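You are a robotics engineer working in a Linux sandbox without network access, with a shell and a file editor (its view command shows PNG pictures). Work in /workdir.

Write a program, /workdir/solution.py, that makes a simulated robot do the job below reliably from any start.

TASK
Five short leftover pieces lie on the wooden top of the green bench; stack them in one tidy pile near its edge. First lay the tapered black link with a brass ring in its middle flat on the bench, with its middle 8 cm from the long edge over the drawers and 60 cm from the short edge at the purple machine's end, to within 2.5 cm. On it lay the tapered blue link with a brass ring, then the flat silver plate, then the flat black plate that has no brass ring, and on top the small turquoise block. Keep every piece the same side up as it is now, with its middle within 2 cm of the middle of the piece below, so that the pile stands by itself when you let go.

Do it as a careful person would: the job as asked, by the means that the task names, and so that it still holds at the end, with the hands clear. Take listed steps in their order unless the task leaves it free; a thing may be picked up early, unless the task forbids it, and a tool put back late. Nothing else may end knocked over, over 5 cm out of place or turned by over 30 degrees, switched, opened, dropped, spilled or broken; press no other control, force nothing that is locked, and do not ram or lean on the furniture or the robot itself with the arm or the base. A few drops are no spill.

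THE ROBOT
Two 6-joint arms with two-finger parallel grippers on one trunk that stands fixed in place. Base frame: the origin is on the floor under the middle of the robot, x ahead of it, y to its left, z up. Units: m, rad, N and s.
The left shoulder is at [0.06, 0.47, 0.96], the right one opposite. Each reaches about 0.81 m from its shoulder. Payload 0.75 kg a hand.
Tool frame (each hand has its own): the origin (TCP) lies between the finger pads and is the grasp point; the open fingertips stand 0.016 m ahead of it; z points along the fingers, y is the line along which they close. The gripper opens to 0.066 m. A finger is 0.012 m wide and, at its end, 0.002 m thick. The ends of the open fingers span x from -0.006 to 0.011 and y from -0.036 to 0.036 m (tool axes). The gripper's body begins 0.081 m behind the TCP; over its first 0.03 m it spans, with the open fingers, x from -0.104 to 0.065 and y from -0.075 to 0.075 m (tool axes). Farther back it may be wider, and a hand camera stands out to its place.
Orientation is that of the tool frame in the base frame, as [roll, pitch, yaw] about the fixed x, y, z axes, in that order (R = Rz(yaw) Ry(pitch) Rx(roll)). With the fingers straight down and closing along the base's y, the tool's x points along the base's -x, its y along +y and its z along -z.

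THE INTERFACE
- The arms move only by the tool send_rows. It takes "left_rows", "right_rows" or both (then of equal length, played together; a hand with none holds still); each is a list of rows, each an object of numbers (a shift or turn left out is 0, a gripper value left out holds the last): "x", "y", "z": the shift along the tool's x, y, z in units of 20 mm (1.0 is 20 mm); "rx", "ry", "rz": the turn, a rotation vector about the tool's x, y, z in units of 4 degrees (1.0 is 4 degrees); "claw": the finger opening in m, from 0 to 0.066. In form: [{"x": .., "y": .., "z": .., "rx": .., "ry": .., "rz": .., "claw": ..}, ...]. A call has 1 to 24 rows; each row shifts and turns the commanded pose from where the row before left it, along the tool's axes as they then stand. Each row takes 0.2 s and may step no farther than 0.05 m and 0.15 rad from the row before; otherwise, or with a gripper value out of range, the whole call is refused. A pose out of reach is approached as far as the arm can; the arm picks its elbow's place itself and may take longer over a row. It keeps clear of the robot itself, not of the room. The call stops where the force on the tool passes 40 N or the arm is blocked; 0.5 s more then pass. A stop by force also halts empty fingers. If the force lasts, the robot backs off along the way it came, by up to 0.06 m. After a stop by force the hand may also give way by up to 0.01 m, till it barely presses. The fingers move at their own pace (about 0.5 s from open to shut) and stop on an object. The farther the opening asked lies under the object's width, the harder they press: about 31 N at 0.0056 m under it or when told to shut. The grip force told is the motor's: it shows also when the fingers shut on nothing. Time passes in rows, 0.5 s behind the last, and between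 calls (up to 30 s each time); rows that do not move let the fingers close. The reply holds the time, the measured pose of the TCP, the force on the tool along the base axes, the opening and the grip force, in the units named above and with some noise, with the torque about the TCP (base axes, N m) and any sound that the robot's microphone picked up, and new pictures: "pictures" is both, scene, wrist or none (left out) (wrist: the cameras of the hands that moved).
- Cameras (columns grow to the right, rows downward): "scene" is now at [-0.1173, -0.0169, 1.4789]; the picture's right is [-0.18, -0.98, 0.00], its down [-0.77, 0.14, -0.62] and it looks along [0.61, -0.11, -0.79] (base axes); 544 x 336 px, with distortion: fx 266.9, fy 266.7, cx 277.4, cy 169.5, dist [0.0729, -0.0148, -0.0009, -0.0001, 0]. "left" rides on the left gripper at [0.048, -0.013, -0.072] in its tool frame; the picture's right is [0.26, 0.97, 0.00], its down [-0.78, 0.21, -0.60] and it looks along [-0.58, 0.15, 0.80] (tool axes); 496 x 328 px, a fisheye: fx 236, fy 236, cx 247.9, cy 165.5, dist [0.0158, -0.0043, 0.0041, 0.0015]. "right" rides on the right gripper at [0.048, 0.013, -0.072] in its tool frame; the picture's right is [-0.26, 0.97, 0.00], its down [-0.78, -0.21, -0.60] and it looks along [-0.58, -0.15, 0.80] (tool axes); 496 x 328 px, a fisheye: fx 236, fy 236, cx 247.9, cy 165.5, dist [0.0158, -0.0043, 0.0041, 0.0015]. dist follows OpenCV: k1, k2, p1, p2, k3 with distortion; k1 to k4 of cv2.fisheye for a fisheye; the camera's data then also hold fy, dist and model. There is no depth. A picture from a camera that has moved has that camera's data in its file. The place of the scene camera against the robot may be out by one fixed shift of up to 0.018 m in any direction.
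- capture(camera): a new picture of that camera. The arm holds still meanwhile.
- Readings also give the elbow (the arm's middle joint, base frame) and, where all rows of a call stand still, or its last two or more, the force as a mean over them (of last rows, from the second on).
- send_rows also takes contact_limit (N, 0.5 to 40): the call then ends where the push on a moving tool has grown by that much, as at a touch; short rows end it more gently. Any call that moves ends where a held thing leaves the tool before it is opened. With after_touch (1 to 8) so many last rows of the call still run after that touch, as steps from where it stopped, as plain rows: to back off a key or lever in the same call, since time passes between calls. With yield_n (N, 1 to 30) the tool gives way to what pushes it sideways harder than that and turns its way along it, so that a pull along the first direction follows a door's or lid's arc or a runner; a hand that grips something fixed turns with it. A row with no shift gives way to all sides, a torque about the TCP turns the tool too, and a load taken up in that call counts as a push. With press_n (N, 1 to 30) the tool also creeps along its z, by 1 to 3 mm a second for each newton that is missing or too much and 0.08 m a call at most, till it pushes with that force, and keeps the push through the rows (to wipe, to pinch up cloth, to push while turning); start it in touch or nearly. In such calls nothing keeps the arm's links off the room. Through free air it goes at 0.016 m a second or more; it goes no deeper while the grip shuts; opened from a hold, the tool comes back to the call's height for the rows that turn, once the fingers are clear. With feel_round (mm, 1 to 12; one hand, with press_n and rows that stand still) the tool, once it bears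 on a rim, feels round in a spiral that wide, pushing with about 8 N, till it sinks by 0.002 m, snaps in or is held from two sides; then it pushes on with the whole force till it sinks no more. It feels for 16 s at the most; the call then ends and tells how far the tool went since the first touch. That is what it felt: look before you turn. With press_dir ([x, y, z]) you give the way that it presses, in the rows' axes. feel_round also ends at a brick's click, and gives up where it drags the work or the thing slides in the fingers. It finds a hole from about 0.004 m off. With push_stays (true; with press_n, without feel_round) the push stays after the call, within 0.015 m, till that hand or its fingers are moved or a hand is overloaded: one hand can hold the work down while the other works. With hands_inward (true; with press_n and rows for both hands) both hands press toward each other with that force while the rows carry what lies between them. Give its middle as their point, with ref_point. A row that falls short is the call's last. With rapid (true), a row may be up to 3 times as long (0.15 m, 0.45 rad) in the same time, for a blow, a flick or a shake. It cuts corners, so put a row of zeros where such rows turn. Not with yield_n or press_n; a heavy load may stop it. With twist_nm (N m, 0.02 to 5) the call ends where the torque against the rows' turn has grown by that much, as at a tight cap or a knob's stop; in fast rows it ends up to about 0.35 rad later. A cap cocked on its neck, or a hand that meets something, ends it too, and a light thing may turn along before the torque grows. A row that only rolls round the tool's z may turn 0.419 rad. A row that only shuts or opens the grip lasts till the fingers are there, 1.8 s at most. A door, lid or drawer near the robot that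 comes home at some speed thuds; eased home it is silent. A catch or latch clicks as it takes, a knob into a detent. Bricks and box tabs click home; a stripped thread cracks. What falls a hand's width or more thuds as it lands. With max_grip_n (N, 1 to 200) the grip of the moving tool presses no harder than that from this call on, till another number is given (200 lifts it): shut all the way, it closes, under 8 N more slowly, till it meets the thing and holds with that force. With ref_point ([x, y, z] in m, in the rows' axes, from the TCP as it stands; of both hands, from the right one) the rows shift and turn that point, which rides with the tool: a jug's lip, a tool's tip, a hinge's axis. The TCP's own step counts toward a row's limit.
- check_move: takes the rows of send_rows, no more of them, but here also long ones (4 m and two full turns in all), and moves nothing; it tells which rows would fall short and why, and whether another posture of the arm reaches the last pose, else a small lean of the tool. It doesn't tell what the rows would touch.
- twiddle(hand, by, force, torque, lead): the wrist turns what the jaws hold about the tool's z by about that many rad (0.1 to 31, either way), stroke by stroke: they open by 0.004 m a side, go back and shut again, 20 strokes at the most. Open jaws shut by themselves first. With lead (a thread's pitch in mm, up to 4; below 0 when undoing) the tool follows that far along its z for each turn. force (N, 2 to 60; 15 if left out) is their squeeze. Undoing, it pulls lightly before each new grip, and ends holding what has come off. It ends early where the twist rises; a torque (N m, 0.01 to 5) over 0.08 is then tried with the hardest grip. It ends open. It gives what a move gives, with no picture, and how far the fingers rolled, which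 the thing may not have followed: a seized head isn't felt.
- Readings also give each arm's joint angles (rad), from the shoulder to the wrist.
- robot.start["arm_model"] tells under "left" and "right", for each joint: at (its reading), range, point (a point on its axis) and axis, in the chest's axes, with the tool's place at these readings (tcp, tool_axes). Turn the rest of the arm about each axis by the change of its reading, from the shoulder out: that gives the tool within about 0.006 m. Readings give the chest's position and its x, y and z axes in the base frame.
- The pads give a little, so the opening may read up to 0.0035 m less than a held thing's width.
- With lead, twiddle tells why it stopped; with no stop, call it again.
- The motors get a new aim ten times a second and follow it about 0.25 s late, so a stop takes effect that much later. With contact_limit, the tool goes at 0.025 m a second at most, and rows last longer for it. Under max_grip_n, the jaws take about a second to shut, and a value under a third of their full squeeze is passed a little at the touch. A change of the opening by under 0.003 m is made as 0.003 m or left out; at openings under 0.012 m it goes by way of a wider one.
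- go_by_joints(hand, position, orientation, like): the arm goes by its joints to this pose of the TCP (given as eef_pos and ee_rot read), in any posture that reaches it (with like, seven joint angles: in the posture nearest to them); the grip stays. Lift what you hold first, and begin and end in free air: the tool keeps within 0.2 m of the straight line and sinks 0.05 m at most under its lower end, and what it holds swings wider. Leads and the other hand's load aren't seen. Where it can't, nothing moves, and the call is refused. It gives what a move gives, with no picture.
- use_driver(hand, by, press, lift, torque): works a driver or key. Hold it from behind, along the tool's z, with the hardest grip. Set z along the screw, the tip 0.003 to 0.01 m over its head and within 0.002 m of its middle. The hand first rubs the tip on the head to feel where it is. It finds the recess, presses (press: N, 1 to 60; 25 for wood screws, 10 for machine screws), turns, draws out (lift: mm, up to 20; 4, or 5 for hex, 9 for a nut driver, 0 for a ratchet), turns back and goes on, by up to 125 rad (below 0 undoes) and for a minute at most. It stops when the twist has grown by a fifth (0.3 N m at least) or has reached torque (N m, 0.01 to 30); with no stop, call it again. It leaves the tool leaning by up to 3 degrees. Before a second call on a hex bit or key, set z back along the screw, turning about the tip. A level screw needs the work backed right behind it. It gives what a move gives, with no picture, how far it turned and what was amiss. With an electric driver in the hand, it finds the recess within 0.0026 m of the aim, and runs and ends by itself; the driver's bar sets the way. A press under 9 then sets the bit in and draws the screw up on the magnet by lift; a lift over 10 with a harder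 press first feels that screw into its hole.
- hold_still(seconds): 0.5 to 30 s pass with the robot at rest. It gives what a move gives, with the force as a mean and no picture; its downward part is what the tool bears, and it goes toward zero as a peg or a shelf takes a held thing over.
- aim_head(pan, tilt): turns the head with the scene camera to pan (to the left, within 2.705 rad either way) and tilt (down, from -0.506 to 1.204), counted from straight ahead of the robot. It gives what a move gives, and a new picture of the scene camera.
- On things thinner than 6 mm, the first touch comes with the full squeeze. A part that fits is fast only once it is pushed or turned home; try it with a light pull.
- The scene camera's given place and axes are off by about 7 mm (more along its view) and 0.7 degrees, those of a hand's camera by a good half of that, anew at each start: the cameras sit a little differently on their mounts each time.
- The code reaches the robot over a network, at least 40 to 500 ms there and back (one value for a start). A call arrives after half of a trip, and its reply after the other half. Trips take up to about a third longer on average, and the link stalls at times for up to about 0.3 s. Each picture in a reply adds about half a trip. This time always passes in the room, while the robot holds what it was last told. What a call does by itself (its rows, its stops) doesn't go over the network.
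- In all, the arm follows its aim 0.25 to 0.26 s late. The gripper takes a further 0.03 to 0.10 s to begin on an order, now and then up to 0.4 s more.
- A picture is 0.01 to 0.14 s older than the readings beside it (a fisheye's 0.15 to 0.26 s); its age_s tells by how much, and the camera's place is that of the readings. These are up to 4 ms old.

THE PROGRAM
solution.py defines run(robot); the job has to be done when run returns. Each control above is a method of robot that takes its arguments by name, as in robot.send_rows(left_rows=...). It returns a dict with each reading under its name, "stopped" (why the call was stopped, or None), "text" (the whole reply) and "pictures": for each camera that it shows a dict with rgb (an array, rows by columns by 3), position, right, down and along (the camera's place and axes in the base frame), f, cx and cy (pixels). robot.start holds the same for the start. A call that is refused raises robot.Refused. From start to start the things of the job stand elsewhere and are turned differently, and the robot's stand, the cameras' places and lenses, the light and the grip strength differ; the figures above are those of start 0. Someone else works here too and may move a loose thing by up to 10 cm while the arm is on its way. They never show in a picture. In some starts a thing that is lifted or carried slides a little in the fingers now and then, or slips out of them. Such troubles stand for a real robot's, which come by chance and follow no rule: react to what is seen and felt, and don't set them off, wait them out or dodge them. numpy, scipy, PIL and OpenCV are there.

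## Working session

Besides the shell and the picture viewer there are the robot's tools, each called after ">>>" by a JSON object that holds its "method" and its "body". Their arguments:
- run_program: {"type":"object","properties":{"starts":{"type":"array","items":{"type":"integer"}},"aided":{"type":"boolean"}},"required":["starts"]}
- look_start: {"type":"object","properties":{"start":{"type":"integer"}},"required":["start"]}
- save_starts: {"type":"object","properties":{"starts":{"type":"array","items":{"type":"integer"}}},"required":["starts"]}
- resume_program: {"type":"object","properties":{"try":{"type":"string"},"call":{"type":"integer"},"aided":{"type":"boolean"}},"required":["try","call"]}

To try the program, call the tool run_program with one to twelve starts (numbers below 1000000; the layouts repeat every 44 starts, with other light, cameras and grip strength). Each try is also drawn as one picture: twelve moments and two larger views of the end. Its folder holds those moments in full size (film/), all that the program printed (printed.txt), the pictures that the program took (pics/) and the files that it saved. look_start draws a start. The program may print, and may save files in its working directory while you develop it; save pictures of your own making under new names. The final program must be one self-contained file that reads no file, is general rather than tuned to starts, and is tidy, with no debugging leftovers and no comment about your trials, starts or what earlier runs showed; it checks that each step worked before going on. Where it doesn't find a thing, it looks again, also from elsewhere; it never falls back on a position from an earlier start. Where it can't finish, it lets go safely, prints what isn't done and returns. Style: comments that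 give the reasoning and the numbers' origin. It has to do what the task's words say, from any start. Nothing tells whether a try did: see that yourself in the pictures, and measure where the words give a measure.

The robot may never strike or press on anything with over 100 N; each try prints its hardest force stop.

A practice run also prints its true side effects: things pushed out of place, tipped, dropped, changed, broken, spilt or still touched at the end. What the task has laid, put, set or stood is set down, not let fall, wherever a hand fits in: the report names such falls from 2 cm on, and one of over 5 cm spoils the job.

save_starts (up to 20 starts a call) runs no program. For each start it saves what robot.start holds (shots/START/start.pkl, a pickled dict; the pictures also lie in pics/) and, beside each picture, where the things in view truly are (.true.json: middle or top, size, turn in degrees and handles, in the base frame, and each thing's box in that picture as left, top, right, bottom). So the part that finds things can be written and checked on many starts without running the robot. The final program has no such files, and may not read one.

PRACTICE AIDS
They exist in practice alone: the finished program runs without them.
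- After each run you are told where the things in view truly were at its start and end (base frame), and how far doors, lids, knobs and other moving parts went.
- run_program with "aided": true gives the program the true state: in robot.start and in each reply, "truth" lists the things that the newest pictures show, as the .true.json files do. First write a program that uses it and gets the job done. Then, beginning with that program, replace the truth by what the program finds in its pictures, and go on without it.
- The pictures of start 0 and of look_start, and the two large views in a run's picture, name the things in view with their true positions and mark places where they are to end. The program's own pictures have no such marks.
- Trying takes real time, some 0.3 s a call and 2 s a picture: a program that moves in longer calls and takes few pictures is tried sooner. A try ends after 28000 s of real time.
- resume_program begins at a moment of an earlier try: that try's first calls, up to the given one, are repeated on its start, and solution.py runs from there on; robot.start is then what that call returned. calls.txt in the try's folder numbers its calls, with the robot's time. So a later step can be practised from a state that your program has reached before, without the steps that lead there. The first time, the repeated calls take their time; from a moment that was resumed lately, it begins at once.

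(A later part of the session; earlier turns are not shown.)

```bash
cd /workdir; cat src/40_arm.py
```

```text
# ---------------------------------------------------------------- the arms

class Setback(Exception):
    """A step didn't go as meant; the job lets go, looks again and plans anew."""


FINGERS_DOWN = np.diag([-1.0, 1.0, -1.0])
JOINTS = np.arange(6)
# The ranges of the arm model less 0.04 rad, in this program's angles: waist (kept to the front),
# shoulder, elbow (0 is straight), forearm roll, wrist pitch, tool roll.
JOINT_MIN = np.array([-1.6, -1.56, 0.04, -3.01, 0.1, -3.01])
JOINT_MAX = np.array([1.6, 1.37, 2.86, 3.01, 2.15, 3.01])
STRAIGHTEST = 0.25      # elbow angle that leaves 5 mm of reach
# How far the command has to lead each joint (rad) when it turns down and when it turns up.
# Friction and gravity add up when shoulder and elbow lift the hand, else they nearly cancel.
TYPICAL_LAG = np.array([[-3, -36, -15, -3, -4, -3], [4, -3, 2, 3, 5, 4]]) * 1e-3
# How much that may vary; a joint that falls further short is blocked and mustn't be pushed.
LAG_SPREAD = np.array([[6, 25, 12, 8, 10, 10], [6, 10, 10, 8, 10, 10]]) * 1e-3
DRIFT = np.repeat([2.5e-3, 8e-3, 1 * MM], 3)


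def leeway(joints):
    """How far the joints stay from the ends of their ranges."""
    return np.minimum(joints - JOINT_MIN, JOINT_MAX - joints).min()


class Arm:
    """One arm: its kinematics, where its hand truly is, and moves that allow for friction."""

    def __init__(self, robot, side):
        self.robot, self.side = robot, side
        model = robot.start["arm_model"][side]
        chain = np.array([*np.array(model["point"])[[1, 3, 5]], model["tcp"]])
        self.shoulder = chain[0] + robot.start["chest position"]
        self.upper, self.fore, self.wrist = np.linalg.norm(np.diff(chain, axis=0), axis=1)
        self.stand = Pose()         # the robot's base in the bench's frame
        self.load = None            # the held piece, as a Body in the tool's frame
        self._read(robot.start)
        self.command, self.seen_at = self.joints, self.joints
        self.lag, self.way = TYPICAL_LAG.copy(), np.ones(6, int)
        # The readings' error acts like an offset of about 1.5 degrees in each joint, plus the
        # centimetre by which the head camera misplaces the robot.
        self.camera = Estimate(lambda state: self._hand_at(state) @ self.mount,
                               [1.5 * DEG] * 6 + [10 * MM] * 3)
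        self.mount = self.forward(self.joints).inverse() @ View(robot.start["pictures"][side]).told
        # Parked, the hand is drawn in, high, and out of the head camera's way.
        outward = np.sign(self.shoulder[1])
        self.parked = self.inverse(Pose(self.shoulder + (0.17, 0.23 * outward, 0.17),
                                        rot_z(0.9 * outward) @ FINGERS_DOWN))

    @property
    def holding(self):
        return self.load is not None and self.opening > 15 * MM     # half the narrowest piece

    def forward(self, joints):
        """The tool's pose in the base frame."""
        upper = rot_z(joints[0]) @ rot_y(joints[1])
        fore = upper @ rot_y(joints[2])
        tool = fore @ rot_z(joints[3]) @ rot_y(joints[4]) @ rot_z(joints[5])
        return Pose(self.shoulder + self.upper * upper[:, 2] + self.fore * fore[:, 2]
                    + self.wrist * tool[:, 2], tool)

    def inverse(self, tool, straightest=0.0):
        """Joints, elbow up, for a pose in the base frame; one too far out is drawn in level."""
        x, y, z = tool.p - self.wrist * tool.R[:, 2] - self.shoulder
        a, b = self.upper, self.fore
        cosine = min((x * x + y * y + z * z - a * a - b * b) / (2 * a * b), np.cos(straightest))
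        elbow = np.arccos(cosine)
        shoulder = np.arccos(z / np.sqrt(a * a + b * b + 2 * a * b * cosine)) \
            - np.arctan2(b * np.sin(elbow), a + b * cosine)
        waist = np.arctan2(y, x)
        rest = (rot_z(waist) @ rot_y(shoulder + elbow)).T @ tool.R
        return np.array([waist, shoulder, elbow, np.arctan2(rest[1, 2], rest[0, 2]),
                         np.arccos(rest[2, 2]), np.arctan2(rest[2, 1], -rest[2, 0])])

    def _hand_at(self, error, joints=None):
        joints = self.joints if joints is None else joints
        return (self.stand @ self.forward(joints + error[:6])).shifted(error[6:])

    def hand(self, joints=None):
        """Where the tool truly is, now or at these readings."""
        return self._hand_at(self.camera.state, joints)

    def joints_for(self, hand):
        """The readings at which the tool truly has this pose, or comes near it."""
        error = self.camera.state
        joints = self.inverse(self.stand.inverse() @ hand.shifted(-error[6:]),
                              STRAIGHTEST + max(error[2], 0))
        return np.clip(joints - error[:6], JOINT_MIN, JOINT_MAX)

    def _read(self, reply):
        turn = Rotation.from_euler("xyz", reply[self.side + "_ee_rot"]).as_matrix()
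        self.joints = self.inverse(Pose(reply[self.side + "_eef_pos"], turn))
        self.opening = reply[self.side + "_opening"]
        self.reply = reply

    def _send(self, commands, claw=None, **options):
        """Command the joints through these angles, in rows well inside the robot's limits."""
        rows, pose = [], self.forward(self.command)
        for start, end in zip([self.command] + commands, commands):
            step = self.forward(end).minus(pose)
            count = 1 + int(max(np.linalg.norm(step[:3]) / 0.04, np.linalg.norm(step[3:]) / 0.13))
            for joints in np.linspace(start, end, count + 1)[1:]:
                last, pose = pose, self.forward(joints)
                shift, turn = pose.minus(last).reshape(2, 3) @ last.R
                rows.append(dict(zip(("x", "y", "z", "rx", "ry", "rz"),
                                     [*shift / (20 * MM), *turn / (4 * DEG)])))
        if claw is not None:
            rows[0]["claw"] = claw
        self.command = commands[-1]
        for first in range(0, len(rows), 24):
            self._read(self.robot.send_rows(**{self.side + "_rows": rows[first:first + 24]},
                                            **options))
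            if self.reply["stopped"]:
                self.command = self.joints + self.lag[self.way, JOINTS]
                raise Setback(self.reply["stopped"])

    def _drive(self, path, learn=True):
        """Take the joints along a path, each one led by its lag for the way that it turns."""
        held, command, moved, commands = self.joints, self.command, np.zeros(6, bool), []
        for joints in path:
            turning = np.abs(joints - held) > 1.5e-3
            self.way = np.where(turning, joints > held, self.way)
            held = np.where(turning, joints, held)
            command = np.where(turning, joints + self.lag[self.way, JOINTS], command)
            moved |= turning
            commands.append(command)
        self._send(commands)
        if learn:
            self.lag[self.way, JOINTS] += 0.7 * moved * np.clip(held - self.joints, -0.02, 0.02)
            self.lag = np.clip(self.lag, TYPICAL_LAG - LAG_SPREAD, TYPICAL_LAG + LAG_SPREAD)

    def follow(self, hands, learn=True):
        """Go through these true poses of the tool, one each 0.2 s."""
        path = [self.joints_for(hand) for hand in hands]
        if np.abs(np.diff([self.joints] + path, axis=0)).max() > 1:
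            raise Setback(f"the {self.side} wrist would have to flip")
        self._drive(path, learn)

    def line(self, hand, step=15 * MM, learn=True):
        start = self.hand()
        change = hand.minus(start)
        count = 1 + int(max(np.linalg.norm(change[:3]) / step, np.linalg.norm(change[3:]) / 0.08))
        self.follow([start.nudged(change * share) for share in np.linspace(0, 1, count + 1)[1:]],
                    learn)

    def settle(self, hand, within=1.5 * MM):
        """Go to a pose and work off what friction leaves."""
        for _ in range(6):
            self.line(hand, step=8 * MM)
            miss = np.linalg.norm(self.hand().p - hand.p)
            if miss < within:
                return
        if miss > within + 5 * MM:
            raise Setback(f"the {self.side} hand is held up")

    def touch_down(self, hand):
        """Go down to a pose and on till the hand stops following; then take the push off.

        The force readings are mostly friction, but the arm is soft (about 1 N a millimetre),
        so a step of 4 mm that it doesn't follow tells a touch, and presses only lightly.
        """
        self.line(hand.shifted(-2 * MM * UP), step=4 * MM, learn=False)
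        aim = self.joints_for(hand.shifted(-2 * MM * UP))
        for depth in np.arange(6, 100, 4) * MM:
            before, last = self.hand().p[2], aim
            aim = self.joints_for(hand.shifted(-depth * UP))
            self._send([self.command + aim - last])
            if before - self.hand().p[2] < 1.2 * MM and self.hand().p[2] > hand.p[2] - depth + MM:
                break
        self._send([self.joints + self.lag[self.way, JOINTS]])

    def swing(self, joints):
        """Go by the joints, through free air."""
        change = np.abs(joints - self.joints)
        count = 1 + int(max(change.sum() / 0.14, change[:3].sum() / 0.08))
        self._drive(np.linspace(self.joints, joints, count + 1)[1:])

    def _drawn_in(self, joints):
        """The same waist and rolls with the arm folded as when parked."""
        return np.where([0, 1, 1, 0, 1, 0], self.parked, joints)

    def reach_out(self, hand):
        """From the parked pose to a pose over the bench: turn first, so as to pass the wheel."""
        above = self.joints_for(hand.shifted(0.07 * UP))
        self.swing(self._drawn_in(above))
        self.swing(above)
        self.line(hand, step=25 * MM)

    def park(self):
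        self.swing(self._drawn_in(self.joints))
        self.swing(self.parked)
        # Rows are relative, and a stop resets the command; this absolute move pins it again.
        tool = self.forward(self.command)
        try:
            self._read(self.robot.go_by_joints(
                hand=self.side, position=list(tool.p), like=self.reply[self.side + "_joint angles"],
                orientation=list(Rotation.from_matrix(tool.R).as_euler("xyz"))))
            self.lag = TYPICAL_LAG.copy()
        except self.robot.Refused:
            pass

    def grip(self, opening):
        self._send([self.command] * 3, claw=opening)

    def doubt(self, gone):
        """The readings' error drifts by about 2 mm and half a degree for each rad gone."""
        self.camera.loosen((gone + 0.15) * DRIFT)

    def picture(self):
        """A picture after two still rows, since it is up to 0.26 s older than the readings."""
        self._send([self.command] * 2, pictures="wrist")
        self.doubt(np.linalg.norm(self.joints - self.seen_at))
        self.seen_at = self.joints
        return View(self.reply["pictures"][self.side])

    def calibrate(self):
        """Find how the camera sits on the hand (up to 1 cm off) from the fingers in its picture."""
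        for opening in (WIDE_OPEN, 50 * MM, 40 * MM):
            self.grip(opening)
            view, parts = self.picture(), fingers(self.opening)
            blades = [Body(*part) for part in parts[::2]]
            camera = Body(None, self.mount, [5 * MM] * 3 + [0.3 * DEG] * 3)
            starts = [(0, 0, 0)] + box(*[(-4 * MM, 4 * MM)] * 3)
            fit = max((EdgeFit(view, camera, blades, (15, 10, 6, 4, 3, 2, 2),
                               {camera: np.r_[start, 0, 0, 0]}, parts[1::2]) for start in starts),
                      key=lambda fit: fit.merit)
            if min(fit.support.values()) > 0.55:
                self.mount = fit.pose(camera)
                return
```

```bash
cd /workdir; cat src/50_world.py
```

```text
# ---------------------------------------------------------------- what lies where

WORTH = 8


class Piece:
    def __init__(self, name, solid, colour):
        self.name, self.solid, self.colour = name, solid, colour
        self.body = None        # where it lies; None while it is held or lost
        self.under = None       # the piece that it lies on
        self.attempts = []      # the failed ones, as (arm, tool pose)

    @property
    def pose(self):
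        return self.body.pose

    @property
    def top(self):
        """The pose of a piece lying squarely on this one."""
        return self.pose.shifted(UP * self.solid.size[2])

    def lay(self, pose, under=None, doubt=3 * MM):
        """Take it to lie flat at this place; the doubt holds for its middle and its ends."""
        place = (*pose.p[:2], under.top.p[2] if under else 0.0)
        sigma = doubt, doubt, 0.5 * MM if under else 1e-6, 1e-6, 1e-6, doubt / 0.05
        self.body, self.under = Body(self.solid, flat(place, pose.yaw), sigma), under

    def failures(self):
        """The failed attempts on it where it lies now."""
        return [(arm, hand) for arm, hand in self.attempts if hand.apart(self.pose) < 25 * MM]

    def yaws(self, turns):
        """Its yaw plus each of the turns; a link's taper also tells its two ends apart."""
        flips = (0, np.pi) if self.solid in TURNED else (0,)
        return [self.pose.yaw + turn + flip for turn in turns for flip in flips]


class World:
    """The bench and the things on it, as the cameras tell them."""

    def __init__(self, robot):
        self.robot = robot
        self.pieces = [Piece(*entry) for entry in ORDER]
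        self.clutter = []       # other loose things, as (solid, pose)
        self.guess, self.told = Pose(), Pose()
        # The head camera's error on its mount, then the error of the robot's guessed stand.
        self.head = Estimate(
            lambda state: self.stand(state) @ self.told @ Pose().nudged(state[:6]),
            [9 * MM] * 3 + [0.7 * DEG] * 3 + [30 * MM] * 2 + [3 * DEG])

    def stand(self, state):
        """The robot's base in the bench's frame."""
        return self.guess.nudged(np.r_[state[6:8], 0, 0, 0, state[8]])

    def lying(self):
        return [piece for piece in self.pieces if piece.body]

    def upon(self, piece):
        return next((other for other in self.lying() if other.under is piece), None)

    def uncovered(self):
        return [piece for piece in self.lying() if not self.upon(piece)]

    def covered(self):
        return [piece for piece in self.lying() if self.upon(piece)]

    def obstacles(self, but=None):
        return FIXTURES + self.clutter + [(piece.solid, piece.pose)
                                          for piece in self.lying() if piece is not but]

    def support_at(self, place):
        """The uncovered piece, if any, on which something with its middle there would rest."""
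        for piece in self.uncovered():
            level = np.array([*place[:2], piece.pose.p[2] + 5 * MM])
            if piece.solid.distance(piece.pose.inverse()(level)) < 0:
                return piece
        return None

    def head_view(self, pan, tilt=0.8):
        return View(self.robot.aim_head(pan=pan, tilt=tilt)["pictures"]["scene"])

    def _aim(self, view):
        self.told = view.told
        self.head.loosen([0.5 * MM] * 3 + [0.05 * DEG] * 3 + [0.5 * MM] * 2 + [0.05 * DEG])

    def find_bench(self):
        """Fit the bench's outline in three pictures, which between them show both its ends.

        Its known size corrects the head camera's height and tilt, on which the 60 cm hang.
        """
        for tilt in (0.8, 0.7, 0.9):
            views = [self.head_view(pan, tilt) for pan in (-0.5, 0.55, 0.0)]
            # Any bench whose corner is within reach of the right arm, squarely or not.
            _, bench = match(views[0], views[0].told, views[0].likeness["wood"], BENCH,
                             Pose((0.3, -0.6, BENCH_HEIGHT)), 0.45, np.arange(-15, 16, 1.5) * DEG,
                             10 * MM)
            self.guess, bench, support = bench.inverse(), Body(BENCH, Pose()), {}
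            unsure = self.head.state, self.head.cov
            # Each round weighs all three pictures anew, so that none can lead the others astray.
            for reach in (12, 12, 10, 8, 6, 4, 3, 2, 2):
                starts = {self.head: self.head.state}
                self.head.state, self.head.cov = unsure
                for view in views:
                    self._aim(view)
                    fit = EdgeFit(view, self.head, [bench], [reach], starts, FIXTURES)
                    fit.adopt()
                    support[view] = fit.support[bench]
            if min(support.values()) > 0.5:
                return views[::-1]
            self.head.state, self.head.cov = unsure
        raise Setback("the bench's edges can't be made out")

    def track(self, view, camera):
        """Refine the camera and the uncovered pieces near their known places; gives those seen."""
        eye, slope = camera.pose, camera.slope(camera.state)
        spread = slope @ camera.cov @ slope.T
        screens, found = FIXTURES + [(piece.solid, piece.pose) for piece in self.covered()], {}
        for piece in self.uncovered():
            sight = piece.pose.p - eye.p
            distance = np.linalg.norm(sight)
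            # From afar and flatter than 22 degrees a piece is only a sliver.
            if -sight[2] < 0.37 * distance - 0.02 or not view.pixels(eye.inverse()(
                    piece.pose(piece.solid.corners)))[1].any():
                continue
            # A camera's error moves the piece along the bench by more, the flatter the sight.
            lever = np.c_[np.eye(3), np.cross(np.eye(3), sight).T]
            shift = (np.eye(3) - np.outer(sight, UP) / sight[2]) @ lever
            doubt = np.sqrt(np.trace(shift @ spread @ shift.T) + np.trace(piece.body.cov[:2, :2]))
            # Glare can turn black to grey, so on bare wood anything else counts half.
            image = view.likeness[piece.colour]
            image = image if piece.under else (image + view.likeness["any"]) / 2
            score, pose = match(view, eye, image, piece.solid, piece.pose,
                                min(2.5 * doubt + 10 * MM, 0.06),
                                piece.yaws(np.arange(-12, 13, 4) * DEG),
                                max(MM, distance / 400), screens)
            if score > 0.35:
                found[piece] = pose
        return self._fit(view, camera, found, screens)

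    def _fit(self, view, camera, found, screens):
        """Fit the found pieces and the bench; pieces whose edges don't bear out are dropped."""
        while True:
            bodies, starts = {}, {}
            for piece, pose in found.items():
                turn = wrap(pose.yaw - piece.pose.yaw)
                body = Body(TURNED[piece.solid] if abs(turn) > np.pi / 2 else piece.solid, piece.pose)
                # Between two pictures a piece may have been nudged, and the map isn't exact.
                body.cov = piece.body.cov
                body.loosen([1.5 * MM] * 2 + [1e-6] * 3 + [1.5 * DEG])
                bodies[piece] = body
                starts[body] = np.r_[pose.p - piece.pose.p, 0, 0, wrap(turn, np.pi)]
            # The pieces first pull the camera near enough for the bench's edge to be found.
            rough = EdgeFit(view, camera, list(bodies.values()), (5, 4, 3), starts, screens)
            fit = EdgeFit(view, camera, [*bodies.values(), Body(BENCH, Pose())], (8, 5, 3, 2, 1.5),
                          {part: rough.state[slot] for part, slot in rough.slots.items()}, screens, WORTH)
            worst = min(found, key=lambda piece: fit.support[bodies[piece]], default=None)
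            # A fit that needs the camera far from its place has taken one edge or height for another.
            if fit.camera_strain < 60 and (not found or fit.support[bodies[worst]] > 0.4):
                break
            if not found:
                return set()
            del found[worst]
        fit.adopt()
        for piece, body in bodies.items():
            # What is hidden under a piece is taken to have stayed with it.
            change, below = (body.pose.p - piece.pose.p) * (1, 1, 0), piece.under
            piece.body, piece.solid = body, body.solid
            while below:
                below.body.state = below.body.state + np.r_[change, 0, 0, 0]
                below = below.under
        return set(found)

    def search(self, view, camera, piece, around=flat((0.2, 0.7, 0), 0), radius=0.6):
        """Look for a lost piece on the bare bench, by default wherever an arm may reach."""
        image, avoid = view.likeness[piece.colour], []
        screens = FIXTURES + [(other.solid, other.pose) for other in self.lying()]
        for _ in range(3):
            # The silhouette changes with the place, so match coarsely, then again on the spot.
            _, rough = match(view, camera.pose, image, piece.solid, around, radius,
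                             np.arange(0, 180, 10) * DEG, 2.5 * MM, screens, avoid)
            piece.lay(rough)
            score, pose = match(view, camera.pose, image, piece.solid, rough, 10 * MM,
                                piece.yaws(np.arange(-9, 10, 3) * DEG), 1.5 * MM, screens, avoid)
            piece.lay(pose, doubt=10 * MM)
            if score < 0.4:
                break
            if shows_brass(view, camera.pose, piece.top) == (piece.solid in TURNED) \
                    and piece in self._fit(view, camera, {piece: pose}, screens):
                return True
            avoid.append(pose.p)
        piece.body = None
        return False

    def find_strays(self, view):
        """A covered piece that shows beside the pile is out of it, and those above lie lower."""
        for piece in self.covered():
            stray = Piece(piece.name, piece.solid, piece.colour)
            if self.search(view, self.head, stray, flat((*piece.pose.p[:2], 0), 0), 0.15):
                above, below = self.upon(piece), piece.under
                piece.body, piece.solid, piece.under = stray.body, stray.solid, None
                while above:
                    above.lay(above.pose, below, doubt=8 * MM)
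                    above, below = self.upon(above), above

    def find_clutter(self, view):
        """Box the dark or blue patches that are neither piece nor fixture, as 25 mm high."""
        cell, eye, like = 4 * MM, self.head.pose, view.likeness
        known = FIXTURES + [(piece.solid, piece.pose) for piece in self.lying()]
        grid, values, shows = top_view(view, eye, like["any"] - like["silver"],
                                       np.array([0.2, 0.7, 3 * MM]), 0.6, cell, known)
        # Blur and shadows reach 25 mm beyond the things that are known.
        shows = cv2.erode(shows.astype(np.uint8), np.ones((13, 13), np.uint8))
        patches = shows * (values > 0.5) * (grid[..., 0] > 0.01) * (grid[..., 0] < 0.4)
        patches = cv2.morphologyEx(patches, cv2.MORPH_OPEN, np.ones((4, 4), np.uint8))
        self.clutter = []
        for outline in cv2.findContours(patches, cv2.RETR_EXTERNAL, cv2.CHAIN_APPROX_NONE)[0]:
            places = grid[outline[:, 0, 1], outline[:, 0, 0], :2] / MM
            corners = cv2.boxPoints(cv2.minAreaRect(places.astype(np.float32)))
            self.clutter.append((Solid(prism(corners, (0, 25)), 8), Pose()))

    def survey(self, views=()):
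        """Bring the map up to date with the head camera, turning it for what isn't found."""
        goal = self.stand(self.head.state).inverse()(GOAL.p)
        ahead = np.arctan2(goal[1] - self.told.p[1], goal[0] - self.told.p[0] + 0.1)
        others = (self.head_view(ahead + pan, tilt)
                  for pan, tilt in ((0, 0.8), (-0.35, 0.9), (0.35, 0.7)))
        seen = set()
        for count, view in enumerate(itertools.chain(views, others)):
            self._aim(view)
            self.find_strays(view)
            seen |= self.track(view, self.head)
            # A piece that is gone uncovers the one below, which has to be checked in its turn.
            while gone := [piece for piece in self.uncovered() if piece not in seen]:
                for piece in gone:
                    piece.body, piece.under = None, None
                seen |= self.track(view, self.head)
            for piece in self.pieces:
                if not piece.body and self.search(view, self.head, piece):
                    seen.add(piece)
            if count == 0:
                first = view
            if len(self.lying()) == len(self.pieces):
                break
        self._aim(first)
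        self.find_clutter(first)
```

```bash
cd /workdir; cat src/60_plan.py
```

```text
# ---------------------------------------------------------------- planning

# `hold` is the tool's pose in the piece's frame.  The open fingers come down `aside` off the
# piece's middle line, and `skew` degrees off square to it.
Grasp = namedtuple("Grasp", "arm hold opening aside skew cost")
DIP = 12 * MM           # how far friction may let a moving hand sink under its path
CARRY = 30 * MM         # covers that dip and a slide in the fingers, yet keeps a slip's fall short
DETOUR = 8.0            # cost of a stop on the way; costs of about 1 are mild drawbacks


def grasps(arm, solid, skews=(0,), asides=(0,)):
    """Grips across the piece's width.

    Leaning the hand along the piece adds up to 13 cm of reach; beyond 40 degrees the gripper's
    body would meet the bench.  A positive lean raises the camera, which then sees better.
    """
    _, width, height = solid.size
    leans = (-45, -40, -35, -30, -22, -12, 0, 12, 22, 30, 35, 40)
    for flip, lean, skew, aside in itertools.product((0, 180), leans, skews, asides):
        turn = rot_z((flip + skew) * DEG) @ rot_y(lean * DEG) @ FINGERS_DOWN
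        # The tips' lower corner ends a fifth of the piece's height, 2.5 mm or more, over its base.
        low = max(height / 5, 2.5 * MM) + TIP_HALF_WIDTH * abs(np.sin(lean * DEG))
        # The stretch of the pads that lies beside the piece is centred on it.
        pad = (height - low) / 2 / np.cos(lean * DEG)
        hold = Pose(UP * (height + low) / 2 - (TIP_AHEAD - pad) * turn[:, 2], turn)
        opening = WIDE_OPEN if skew else width + 20 * MM
        cost = (1.5 if lean > 0 else 2.5) * (lean / 40) ** 2 + 4 * (skew / 30) ** 2
        yield Grasp(arm, hold, opening, aside * MM * turn[:, 1], skew, cost + abs(aside) / 20)


def presses(arm, solid):
    """Ways to set the fingertips on the piece's top, on either side of its hole."""
    for yaw, lean in itertools.product((0, 90, 180, 270), (0, 12, 22, 30, 40)):
        turn = rot_z(yaw * DEG) @ rot_y(lean * DEG) @ FINGERS_DOWN
        tips = UP * (solid.size[2] + TIP_HALF_WIDTH * np.sin(lean * DEG))
        yield Grasp(arm, Pose(tips - TIP_AHEAD * turn[:, 2], turn), 16 * MM, np.zeros(3), 0,
                    3 * (lean / 40) ** 2)


def backed(hand, height):
    """The tool drawn back along its fingers till it is so much higher."""
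    return hand.shifted(height * hand.R[:, 2] / hand.R[2, 2])


def hand_parts(hand, opening):
    return [(solid, hand @ pose) for solid, pose in fingers(opening)] \
        + [(solid, hand) for solid in BODY]


def gap(parts, obstacles):
    """Least distance between two sets of (solid, pose), up to 3 cm; negative if they overlap."""
    points = np.vstack([pose(solid.points) for solid, pose in parts])
    least = 30 * MM
    low, high = points.min(0) - least, points.max(0) + least
    for solid, pose in obstacles:
        corners = pose(solid.corners)
        if (corners.min(0) < high).all() and (corners.max(0) > low).all():
            theirs = pose(solid.points)
            least = min(least, solid.distance(pose.inverse()(points)).min(),
                        *(part.distance(at.inverse()(theirs)).min() for part, at in parts))
    return least


def strain(arm, hand):
    """Cost of a pose for the joints: it grows near a straight elbow and near their ends."""
    joints = arm.joints_for(hand.shifted(15 * MM * UP))
    elbow = joints[2] + min(arm.camera.state[2], 0)
    if elbow < STRAIGHTEST + 0.08 or leeway(joints) < 0.04:
        return np.inf
    return 6 * ramp(elbow, 0.8, 0.33) ** 2 + 3 * ramp(leeway(joints), 0.36, 0.04) ** 2


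def cheapest(options, extra):
    """The best (cost, item), where extra(item) adds to the cost and is slow to work out."""
    best = np.inf, None
    for cost, item in sorted(options, key=lambda option: option[0]):
        if cost >= best[0]:
            break
        cost += extra(item)
        if cost < best[0]:
            best = cost, item
    return best


class Planner:
    """Ways to take one piece to a goal: straight there, or by a stop where it is gripped anew.

    A stop serves to change hands, or to bring in a piece that only a skewed grip can reach.
    Without a goal the piece is only put out of the way.
    """

    def __init__(self, world, arms, piece, goal):
        self.arms, self.piece, self.goal = arms, piece, goal
        self.obstacles = world.obstacles(but=piece)

    def crowding(self, grasp, place, gripping=False):
        """Cost of the open hand's nearness to other things, the piece itself and the bench."""
        hand = place @ grasp.hold.shifted(grasp.aside * gripping)
        parts = hand_parts(hand, grasp.opening)
        jaws, body = parts[:-len(BODY)], parts[-len(BODY):]
        body += hand_parts(backed(hand, 40 * MM), grasp.opening)        # on its way in and out
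        straddled = [(self.piece.solid, place)] if grasp.opening > self.piece.solid.size[1] else []
        rooms = np.array([gap(jaws, self.obstacles), gap(jaws, straddled),
                          gap(body, self.obstacles + [(BENCH, Pose())])])
        tight = ramp(rooms, np.array([10, 9, 16]) * MM, np.array([1, 1, 2]) * MM)
        return np.inf if tight.max() == 1 else tight ** 2 @ (9, 4, 6)

    @cached_property
    def ends(self):
        """The goal either way round; none if the piece itself has no room there."""
        above = self.goal.shifted(3 * MM * UP)
        level = [(solid, pose) for solid, pose in self.obstacles
                 if pose(solid.corners)[:, 2].max() > above.p[2]]
        if gap([(self.piece.solid, above)], level) < 3 * MM:
            return []
        return [self.goal, self.goal @ flat((0, 0, 0), np.pi)]

    @cached_property
    def stops(self):
        """Free places on the bench, off the pile's site, with the cost of going on from each."""
        finals = [(grasp.cost + strain(arm, end @ grasp.hold) + self.crowding(grasp, end), grasp)
                  for arm in self.arms for grasp in grasps(arm, self.piece.solid)
                  for end in (self.ends if self.goal else [])]
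        finals = [final for final in finals if np.isfinite(final[0])]
        stops = []
        for x, y, yaw in itertools.product((0.08, 0.12, 0.16, 0.22), np.arange(0.3, 1.0, 0.05),
                                           (0, 45, 90, 135)):
            place = flat((x, y, 0), yaw * DEG)
            if gap([(self.piece.solid, place)], self.obstacles + [(LINK, GOAL)]) < 30 * MM:
                continue
            cost = 0.0
            if self.goal:
                cost = cheapest(
                    [(cost + strain(grasp.arm, place @ grasp.hold), grasp) for cost, grasp in finals],
                    lambda grasp: self.crowding(grasp, place))[0]
            if np.isfinite(cost):
                cost += DETOUR + 4 * place.apart(GOAL)
                stops += [(cost, place), (cost, place @ flat((0, 0, 0), np.pi))]
        return stops

    def _reach(self, grasp, start, places):
        """The best of these (cost, place) for a piece that is held by this grasp at start."""
        def extra(place):
            cost = self.crowding(grasp, place)
            return cost if np.isfinite(cost) and self.route(grasp, start, place) else np.inf

        return cheapest([(cost + strain(grasp.arm, place @ grasp.hold) + 3 * place.apart(start)
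                          + 2 * (self._turn(grasp, start, place) / np.pi) ** 2, place)
                         for cost, place in places], extra)

    def onward(self, grasp, start):
        """The cost of the rest of the way, and the next place for the piece."""
        best = np.inf, None
        if self.goal and not grasp.skew:
            best = self._reach(grasp, start, [(0.0, end) for end in self.ends])
        if best[0] > DETOUR:
            best = min(best, self._reach(grasp, start, self.stops), key=lambda option: option[0])
        return best

    def choose(self):
        """The best grasp on the piece as it lies, or None."""
        start = self.piece.pose

        def extra(grasp):
            cost = self.crowding(grasp, start, gripping=True)
            return cost + self.onward(grasp, start)[0] if np.isfinite(cost) else cost

        options = [grasp for arm in self.arms for grasp in itertools.chain(
            grasps(arm, self.piece.solid, asides=(-7, -4, 0, 4, 7)),
            grasps(arm, self.piece.solid, skews=(-40, -34, -27, -20, -10, 10, 20, 27, 34, 40)))]
        return self._best(options, extra)

    def _best(self, options, extra):
        """The cheapest of these grasps, where each failure of a like one counts against it."""
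        def cost(grasp):
            hand = self.grip_pose(grasp)
            failures = sum(arm is grasp.arm and np.linalg.norm(hand.minus(tried)[3:]) < 20 * DEG
                           for arm, tried in self.piece.failures())
            return grasp.cost + strain(grasp.arm, hand) + 4 * failures

        return cheapest([(cost(grasp), grasp) for grasp in options], extra)[1]

    def slide(self):
        """A way to press on the piece and the shift that gives it the most room; None if none."""
        start, solid = self.piece.pose, self.piece.solid

        def room(shift):
            return gap([(solid, start.shifted(shift))], self.obstacles)

        shifts = [rot_z(way * DEG) @ (length, 0, 0)
                  for way in range(0, 360, 30) for length in (0.025, 0.04, 0.06)]
        # Its middle stays 4 cm inside the bench, and it comes no nearer to anything on the way.
        least = min(room(0), 10 * MM) - MM
        shifts = [shift for shift in shifts if (start.p + shift)[0] > 0.04
                  and all(room(shift * share) > least for share in (0.2, 0.5, 0.75, 1))]
        if self.piece.under or not shifts:
            return None, None
        shift = max(shifts, key=lambda shift: room(shift) - 0.1 * np.linalg.norm(shift)
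                    - 0.05 * start.shifted(shift).apart(GOAL))
        end = start.shifted(shift)
        press = self._best([press for arm in self.arms for press in presses(arm, solid)],
                           lambda press: strain(press.arm, end @ press.hold)
                           + self.crowding(press, start) + self.crowding(press, end))
        return press, shift if press else None

    def grip_pose(self, grasp):
        return self.piece.pose @ grasp.hold.shifted(grasp.aside)

    def hover(self, grasp):
        """A pose behind the grip that is clear of things by more than the arm may be off."""
        arm = grasp.arm
        hands = [arm.hand(arm.joints_for(backed(self.grip_pose(grasp), height)))
                 for height in np.arange(0.08, 0.17, 0.02)]
        return max(hands, key=lambda hand: gap(hand_parts(hand, grasp.opening), self.obstacles))

    @staticmethod
    def _turn(grasp, start, end):
        """The piece's turn between two places, the way round that waist and tool roll can go."""
        change = grasp.arm.joints_for(end @ grasp.hold) - grasp.arm.joints_for(start @ grasp.hold)
        rolled = change[0] - change[5]
        return rolled + wrap(end.yaw - start.yaw - rolled)

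    def route(self, grasp, start, end):
        """Tool poses that carry the piece level and low from over start to over end, or None."""
        arm, turn, length = grasp.arm, self._turn(grasp, start, end), end.apart(start)
        shares = np.linspace(0, 1, 2 + int(max(length / 0.02, abs(turn) / 0.1)))
        for low in CARRY + np.array([0, 10, 25, 50]) * MM:
            # It climbs late, but is over a pile's top from 12 cm before it.
            heights = np.maximum.reduce([
                np.full(len(shares), low),
                (start.p[2] + CARRY) * ramp(shares * length, 0.3, 0.12),
                (end.p[2] + CARRY) * ramp((1 - shares) * length, 0.3, 0.12)])
            hands = [flat((*(start.p + (end.p - start.p) * share)[:2], height),
                          start.yaw + turn * share) @ grasp.hold
                     for share, height in zip(shares, heights)]
            path = np.array([arm.joints_for(hand) for hand in hands])
            if np.abs(np.diff(path, axis=0)).max() > 0.5 or leeway(path) <= 0:
                return None
            if all(self._clear(grasp, arm.hand(joints).shifted(-DIP * UP)) for joints in path[1::2]):
                return hands
        return None

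    def _clear(self, grasp, hand):
        """Whether the hand and its load pass here, with the load's middle over the bench."""
        load = hand @ grasp.hold.inverse()
        parts = [(self.piece.solid, load)] + hand_parts(hand, self.piece.solid.size[1])
        return load.p[0] > 0 and gap(parts, self.obstacles) > 3 * MM
```

```bash
cd /workdir; cat src/70_job.py; cat dev/harness.py
```

```text
# ---------------------------------------------------------------- the job

class Job:
    def __init__(self, robot):
        self.world = World(robot)
        self.arms = [Arm(robot, side) for side in ("left", "right")]

    def prepare(self):
        for arm in self.arms:
            arm.line(arm.hand().shifted(0.05 * UP))
            arm.park()
            arm.calibrate()
        self.world.survey(self.world.find_bench())
        for arm in self.arms:
            arm.stand = self.world.stand(self.world.head.state)

    def picture(self, arm):
        """A hand picture, with the held piece found in it and, like the fingers, ruled out."""
        view = arm.picture()
        view.cover(fingers(arm.opening), arm.mount)
        if arm.load:
            self.gauge_load(arm, view)
            view.cover([(arm.load.solid, arm.load.pose)], arm.mount)
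        return view

    def look(self, arm, piece=None):
        """Bring the hand's and the pieces' places up to date; insist on seeing the given piece."""
        view = self.picture(arm)
        if piece not in self.world.track(view, arm.camera) | {None}:
            arm.doubt(2)
            raise Setback(f"the {piece.name} isn't where it was")
        return view

    @staticmethod
    def gauge_load(arm, view):
        """Find how the piece sits in the fingers now: it may have slid or swung between them."""
        load, camera = arm.load, Body(None, arm.mount)
        load.loosen([4 * MM, 0.5 * MM, 3 * MM, 1 * DEG, 4 * DEG, 1 * DEG])
        fits = [EdgeFit(view, camera, [load], (8, 6, 4, 3, 2, 1.5))]
        if fits[0].support[load] < 0.7:
            fits += [EdgeFit(view, camera, [load], (12, 8, 6, 4, 3, 2, 1.5),
                             {load: load.state + (x * MM, 0, z * MM, 0, swing * DEG, 0)})
                     for x, z, swing in box((-8, 0, 8), (0, 5), (-12, 0, 12))]
        fit = max(fits, key=lambda fit: fit.merit)
        if fit.support[load] > 0.4:
            fit.adopt()

    def approach(self, planner, grasp, height):
        """Bring the open fingers to this height over the grasp, looking on the way.

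        The first look is from high enough for any error of the arm, the second from close by.
        """
        arm, piece = grasp.arm, planner.piece
        arm.grip(grasp.opening)
        arm.reach_out(planner.hover(grasp))
        self.look(arm, piece)
        if not np.isfinite(strain(arm, planner.grip_pose(grasp))):
            raise Setback(f"the {piece.name} is out of this grip's reach")
        arm.settle(backed(planner.grip_pose(grasp), height + 12 * MM), 4 * MM)
        self.look(arm, piece)
        arm.settle(backed(planner.grip_pose(grasp), height))

    def slide(self, planner, press, shift):
        """Draw the piece along the bench under the fingertips, which grip better than wood."""
        arm = press.arm
        self.approach(planner, press, 10 * MM)
        arm.touch_down(planner.grip_pose(press))
        # Aiming 12 mm too low presses with about 10 N, and keeps some of it through any dip.
        pressed = arm.hand().shifted(-12 * MM * UP)
        arm.follow([pressed.shifted(shift * share) for share in np.linspace(0, 1, 12)], learn=False)
        planner.piece.lay(planner.piece.pose.shifted(shift), doubt=12 * MM)
        arm.line(backed(arm.hand(), 0.05), step=7 * MM, learn=False)
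        self.look(arm)

    def pick(self, planner, grasp):
        """Grip the piece and lift it; gives the grasp as it has turned out."""
        arm, piece = grasp.arm, planner.piece
        self.approach(planner, grasp, piece.solid.size[2] + 3 * MM)
        arm.line(planner.grip_pose(grasp), step=4 * MM)
        self.look(arm, piece)
        arm.settle(planner.grip_pose(grasp))
        miss = (piece.pose.inverse() @ arm.hand()).p - grasp.hold.p - grasp.aside
        if np.linalg.norm(miss[:2]) > 6 * MM or miss[2] > 0.3 * piece.solid.size[2]:
            raise Setback(f"the fingers didn't get round the {piece.name}")
        arm.grip(0.0)
        if arm.opening < piece.solid.size[1] - 10 * MM:
            raise Setback(f"the fingers missed the {piece.name}")
        # The fingers centre the piece, and square it unless their opening tells otherwise.
        skew = grasp.skew if arm.opening > piece.solid.size[1] + 2 * MM else 0
        held = arm.hand().inverse() @ piece.pose @ flat((0, 0, 0), (grasp.skew - skew) * DEG)
        held.p[1] = 0
        arm.load = Body(piece.solid, held, [2 * MM] * 3 + [(10 if grasp.skew else 2) * DEG] * 3)
        piece.body, piece.under = None, None
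        arm.line(arm.hand().shifted(CARRY * UP), step=6 * MM)
        return grasp._replace(skew=skew)

    def held(self, grasp):
        """The grasp with the hold as last seen, and the held piece's place."""
        arm = grasp.arm
        if not arm.holding:
            raise Setback("the piece has slipped out")
        load = arm.hand() @ arm.load.pose
        return grasp._replace(hold=arm.load.pose.inverse()), flat(load.p, load.yaw)

    def lookout(self, planner, grasp, view, place, under):
        """A place beside the pile from which its top shows past the held piece and the fingers."""
        def cost(aside):
            hand = aside.shifted(CARRY * UP) @ grasp.hold
            shown = len(contour(view, hand @ grasp.arm.mount, under.solid, under.pose, [])[0])
            return strain(grasp.arm, hand) + 20 * (1 - shown / len(under.solid.points)) \
                + 20 * aside.apart(place) + 100 * max(0.04 - aside.p[0], 0)

        start = self.held(grasp)[1].shifted(-CARRY * UP)
        asides = [place @ Pose((x * MM, y * MM, 0)) for x in (-60, -30, 0, 30, 60)
                  for y in (-55, -40, 0, 40, 55) if x or y]
        return cheapest([(cost(aside), aside) for aside in asides],
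                        lambda aside: 0 if planner.route(grasp, start, aside) else np.inf)[1]

    def carry(self, planner, grasp, place):
        """Take the held piece to the carrying height over a place."""
        grasp, start = self.held(grasp)
        hands = planner.route(grasp, start.shifted(-CARRY * UP), place) if place else None
        if not hands:
            raise Setback(f"no clear way for the {planner.piece.name}")
        grasp.arm.settle(hands[0], 6 * MM)
        grasp.arm.follow(hands[1:])

    def bring(self, grasp, place, height, within=1.5 * MM):
        """Settle the held piece at this height over a place nearby."""
        grasp.arm.settle(place.shifted(height * UP) @ self.held(grasp)[0].hold, within)

    def put(self, planner, grasp):
        """Carry the held piece to the next place on its way and set it down."""
        arm, piece = grasp.arm, planner.piece
        view = self.look(arm)
        grasp, start = self.held(grasp)
        place = planner.onward(grasp, start.shifted(-CARRY * UP))[1]
        if place and place.p[2] > MM:
            under = self.world.support_at(place.p)
            aside = self.lookout(planner, grasp, view, place, under)
            self.carry(planner, grasp, aside)
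            self.look(arm, under)
            place = flat(under.top.p, place.yaw + wrap(under.pose.yaw - place.yaw, np.pi))
            # Gain the full height before crossing over the pile.
            self.bring(grasp, aside, CARRY, 5 * MM)
            self.bring(grasp, place, CARRY, 5 * MM)
            self.picture(arm)
        else:
            self.carry(planner, grasp, place)
            self.look(arm)
        # The piece may slide to the last, so check it as it stands, before letting go.
        for _ in range(3):
            self.bring(grasp, place, 12 * MM)
            arm.touch_down(place @ self.held(grasp)[0].hold)
            self.picture(arm)
            standing = self.held(grasp)[1]
            if standing.apart(place) < 5 * MM and abs(standing.p[2] - place.p[2]) < 6 * MM:
                break
            arm.line(arm.hand().shifted(20 * MM * UP), step=5 * MM)
        else:
            raise Setback(f"the {piece.name} doesn't come to rest at its place")
        self.release(arm, piece, grasp.opening)
        self.look(arm)

    def release(self, arm, piece, opening):
        """Open, note where the piece is left, and rise clear of it."""
        if arm.load:
            left = arm.hand() @ arm.load.pose
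            piece.lay(left, self.world.support_at(left.p), doubt=5 * MM)
        arm.load = None
        arm.grip(opening)
        arm.line(backed(arm.hand(), 0.05), step=7 * MM)

    def move(self, piece, goal):
        """Take a piece to its goal or a step towards it; False if there is no way to.

        A piece with no room for the fingers, or one that they keep missing, is first slid clear.
        """
        planner = Planner(self.world, self.arms, piece, goal)
        if goal and not planner.ends:
            return False
        grasp, shift = planner.choose() if len(piece.failures()) % 3 < 2 else None, None
        if not grasp:
            grasp, shift = planner.slide()
        grasp = grasp or planner.choose()
        if not grasp:
            return False
        arm, attempt = grasp.arm, planner.grip_pose(grasp)
        piece.attempts.append((arm, attempt))
        try:
            if shift is None:
                grasp = self.pick(planner, grasp)
                piece.attempts.pop()
                self.put(planner, grasp)
            else:
                self.slide(planner, grasp, shift)
        except Setback as trouble:
            print("Setback:", trouble)
            self.recover(piece, grasp)
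        arm.line(arm.hand().shifted(0.08 * UP), step=25 * MM)
        arm.park()
        return True

    def recover(self, piece, grasp):
        """Leave the hand empty and over the things, with a held piece set down at a free place."""
        arm = grasp.arm
        with suppress(Setback):
            if arm.holding:
                self.put(Planner(self.world, self.arms, piece, None), grasp)
                return
        with suppress(Setback):
            if arm.holding:
                arm.touch_down(arm.hand())
        self.release(arm, piece, grasp.opening)

    def misfit(self, level):
        """How far a piece is from its place in the pile; infinite if it lies on something else."""
        piece, under = self.world.pieces[level], self.world.pieces[level - 1] if level else None
        if not piece.body or piece.under is not under:
            return np.inf
        return piece.pose.apart(under.pose if under else GOAL)

    def step(self):
        """Make the next move; False once the pile stands."""
        world = self.world
        level = next((i for i in range(len(ORDER)) if self.misfit(i) > 12 * MM), None)
        if level is None:
            return False
        piece = world.pieces[level]
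        if not piece.body:
            raise Setback(f"the {piece.name} can't be found")
        goal = world.pieces[level - 1].top if level else GOAL
        if piece in world.uncovered() and self.move(piece, goal):
            return True
        # Something is in the way: put aside the loose piece nearest to this one or to the pile.
        others = [other for other in world.uncovered() if world.pieces.index(other) > level]
        for other in sorted(others, key=lambda o: min(o.pose.apart(piece.pose), o.pose.apart(goal))):
            if min(other.pose.apart(piece.pose), other.pose.apart(goal)) < 0.13 \
                    and self.move(other, None):
                return True
        raise Setback(f"there is no way to bring the {piece.name} to the pile")


def run(robot):
    job = Job(robot)
    try:
        job.prepare()
        # Five moves do it, ten if each needs a stop; the rest is for setbacks.
        for _ in range(25):
            if not job.step():
                print("The pile stands.")
                return
            job.world.survey()
    except (Setback, robot.Refused) as trouble:
        print("Stopped:", trouble)
    print("Not in the pile:", ", ".join(piece.name for i, piece in enumerate(job.world.pieces)
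                                        if job.misfit(i) > 20 * MM) or "nothing")


# ================================================================ practice harness (not part of the final program)
import pickle as _pickle, time as _time, traceback as _tb
_LINES, _CALLS, _T = [], [], {'pieces': {}, 'frame': None, 'job': None, 'call': 0}
_KIND = {'black link': 'rocker link', 'blue link': 'rocker link', 'silver plate': 'brake adapter',
         'black plate': 'brake adapter', 'turquoise block': 'hose block'}
def _f(a, k=1e3, d=1): return '[' + ' '.join('%.*f' % (d, x * k) for x in np.ravel(a)) + ']'
def _log(*a): _LINES.append('%3d %s' % (len(_CALLS), ' '.join(map(str, a))))
def _truth(r):
    _T['now'] = []
    for t in r.get('truth') or []:
        if t['name'] == 'wheel bench': _T['frame'] = np.array([t['centre'][0] - .344, t['centre'][1] - .8, .9])
    for t in r.get('truth') or []:
        if t['name'] in _KIND.values(): _T['now'].append(t)
def _err(name, solid, pose):
    c = [t for t in _T.get('now', []) if t['name'] == _KIND[name]]
    if not c or _T['frame'] is None: return ''
    mid = pose((0, 0, solid.size[2] / 2))
    t = min(c, key=lambda t: np.linalg.norm(np.array(t['centre']) - _T['frame'] - mid))
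    d = mid - (np.array(t['centre']) - _T['frame'])
    if np.linalg.norm(d) > .12: return ''
    dy = wrap(pose.yaw + np.pi * (solid is LINK_TURNED) - t['yaw'] * DEG, 2 * np.pi if solid in TURNED else np.pi)
    return ' err%s %.1f%s' % (_f(d), dy / DEG, ' TILT%s' % t['tilt'] if t.get('tilt') else '')
_SENDS, _SNAPS = [], []
class _Robot:
    def __init__(s, robot): s._r, s.start, s.Refused = robot, robot.start, robot.Refused; _truth(robot.start)
    def __getattr__(s, name):
        def call(**k):
            try: r = getattr(s._r, name)(**k)
            except s.Refused as e:
                _CALLS.append(name); _log('REFUSED', name, e); raise
            _CALLS.append(name)
            if r.get('pictures'): _truth(r)
            if r.get('stopped'): _log('STOPPED', r['stopped'][:110])
            extra = [l for l in r['text'].split('\n') if l.strip() and not l.startswith(('t:', 'left_', 'right_', 'chest', 'head'))]
            if extra and extra[0][:40] not in _T.setdefault('texts', set()) or r.get('sound'):
                _T['texts'].add(extra[0][:40]); _log('TEXT', ' / '.join(extra)[:200], r.get('sound'))
            return r
        return call
def _wrap(cls, name, after=None, before=None):
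    f = getattr(cls, name)
    def g(*a, **k):
        if before: before(*a, **k)
        try: r = f(*a, **k)
        except Setback as e:
            if not getattr(e, 'logged', 0): _log('SETBACK in', name, e); e.logged = 1
            raise
        if after: after(r, *a, **k)
        return r
    setattr(cls, name, staticmethod(g) if isinstance(cls.__dict__[name], staticmethod) else g)
def _short(p): return p.name[:3] + p.name.split()[1][0]
def _pieces(w, seen=None):
    return ' | '.join('%s%s %.0f%s%s' % (_short(p), _f(p.pose.p, d=0), p.pose.yaw / DEG, '^' * bool(p.under), _err(p.name, p.solid, p.pose))
                      for p in w.lying() if seen is None or p in seen)
def _snap(w, view, camera, arm):
    _SNAPS.append(dict(call=len(_CALLS), told=view.told.p, state=camera.state, cov=camera.cov, truth=_T.get('now'), frame=_T['frame'],
        guess=(w.guess.p, w.guess.R), arm=arm and dict(side=arm.side, joints=arm.joints, mount=(arm.mount.p, arm.mount.R), stand=(arm.stand.p, arm.stand.R), opening=arm.opening,
            load=arm.load and (_T['piece'].name, arm.load.solid is LINK_TURNED, arm.load.pose.p, arm.load.pose.R)),
        pieces=[p.body and (p.pose.p, p.pose.R, p.body.cov, p.solid is LINK_TURNED, p.under and p.under.name) for p in w.pieces]))
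def _arm_of(camera): return next((a for a in _T['job'].arms if a.camera is camera), None)
def _track_before(w, view, camera):
    arm = _arm_of(camera); _snap(w, view, camera, arm); _T['strains'] = []
    if arm: _T['h0'] = arm.hand()
def _load(arm):
    L = arm.hand() @ arm.load.pose
    return ' LOAD%s tilt%s%s' % (_f(L.p), _f(L.R[2, :2], 1 / DEG), _err(_T['piece'].name, arm.load.solid, L))
def _track_after(r, w, view, camera):
    arm = _arm_of(camera)
    if not arm:
        if max(_T['strains'][1::2]) > 15: _log('head strains', _f(_T['strains'][1::2], 1, 0))
        return
    h = arm.hand(); s = 'look %s hand%s moved%s%s strain%s' % (arm.side[0], _f(h.p, d=0), _f(h.minus(_T['h0'])[:3]), _f(h.minus(_T['h0'])[3:], 1 / DEG), _f(_T['strains'][1::2], 1, 0))
    _log(s + (_load(arm) if arm.load else ''), '::', _pieces(w, r))
_wrap(Job, '__init__', lambda r, job, robot: _T.update(job=job))
_wrap(EdgeFit, '__init__', lambda r, fit, *a: _T.setdefault('strains', []).append(fit.camera_strain))
_wrap(World, 'track', _track_after, _track_before)
_wrap(Job, 'gauge_load', lambda r, arm, view: _log('  load state', _f(arm.load.state[:3]), _f(arm.load.state[3:], 1 / DEG), 'open %.1f' % (arm.opening * 1e3), _load(arm)))
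_wrap(World, 'survey', lambda r, w, *a: _log('SURVEY', _pieces(w), 'lost', [p.name for p in w.pieces if not p.body], 'clutter', len(w.clutter)))
_wrap(World, 'search', lambda r, w, view, camera, piece, *a: r and piece not in w.pieces and _log('STRAY', piece.name, _f(piece.pose.p)))
def _pick_before(job, pl, g, shift=None):
    _T['piece'] = pl.piece; h = pl.grip_pose(g)
    _log('PICK' if shift is None else 'SLIDE' + _f(shift), pl.piece.name, g.arm.side, 'lean %.0f skew %d aside %.0f' % (np.arcsin(h.R[2, 0]) / DEG, g.skew, np.linalg.norm(g.aside) * 1e3), 'q', _f(g.arm.joints_for(h), 1, 2))
_wrap(Job, 'pick', None, _pick_before)
_wrap(Job, 'slide', None, _pick_before)
_wrap(Job, 'put', None, lambda job, pl, g: _log('PUT skew', g.skew))
_wrap(Job, 'carry', lambda r, job, pl, g, place: _log('  carried to', _f(place.p, d=0), '%.0f' % (place.yaw / DEG)))
_wrap(Arm, 'settle', lambda r, arm, hand, *a: _log('  settle n%d first' % len(_T['misses']), _T['misses'][0], 'miss', _f(arm.hand().minus(hand)[:3]), 'lag', _f(arm.lag[:, 1:3], d=0)), lambda *a: _T.update(misses=[]))
_wrap(Arm, 'line', lambda r, arm, hand, *a, **k: _T.setdefault('misses', []).append(_f(arm.hand().minus(hand)[:3], d=0)))
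_wrap(Arm, 'touch_down', lambda r, arm, hand: _log('  touch miss', _f(arm.hand().minus(hand)[:3]), 'F', arm.reply[arm.side + '_contact_force']))
_wrap(Arm, 'grip', lambda r, arm, o: _log('  grip %.0f -> %.1f' % (o * 1e3, arm.opening * 1e3), 'hand', _f(arm.hand().p)))
_wrap(Arm, 'calibrate', lambda r, arm: _log('mount', arm.side, _f(arm.mount.p - _T['m0'].p)), lambda arm: _T.update(m0=arm.mount))
_wrap(Arm, '_send', lambda r, arm, commands, *a, **k: _SENDS[-1].update(after=arm.joints, F=arm.reply[arm.side + '_contact_force']),
      lambda arm, commands, *a, **k: _SENDS.append(dict(call=len(_CALLS), side=arm.side, before=arm.joints, command=arm.command, path=np.array(commands), load=bool(arm.load), z=arm.hand().p[2])))
_run = run
def run(robot):
    t0 = _time.process_time()
    try: _run(_Robot(robot))
    except Exception: _log(_tb.format_exc()); raise
    finally:
        _log('cpu %.0f' % (_time.process_time() - t0))
        open('log.txt', 'w').write('\n'.join(_LINES) + '\n')
        _pickle.dump((_SENDS, _SNAPS), open('log.pkl', 'wb'))
```

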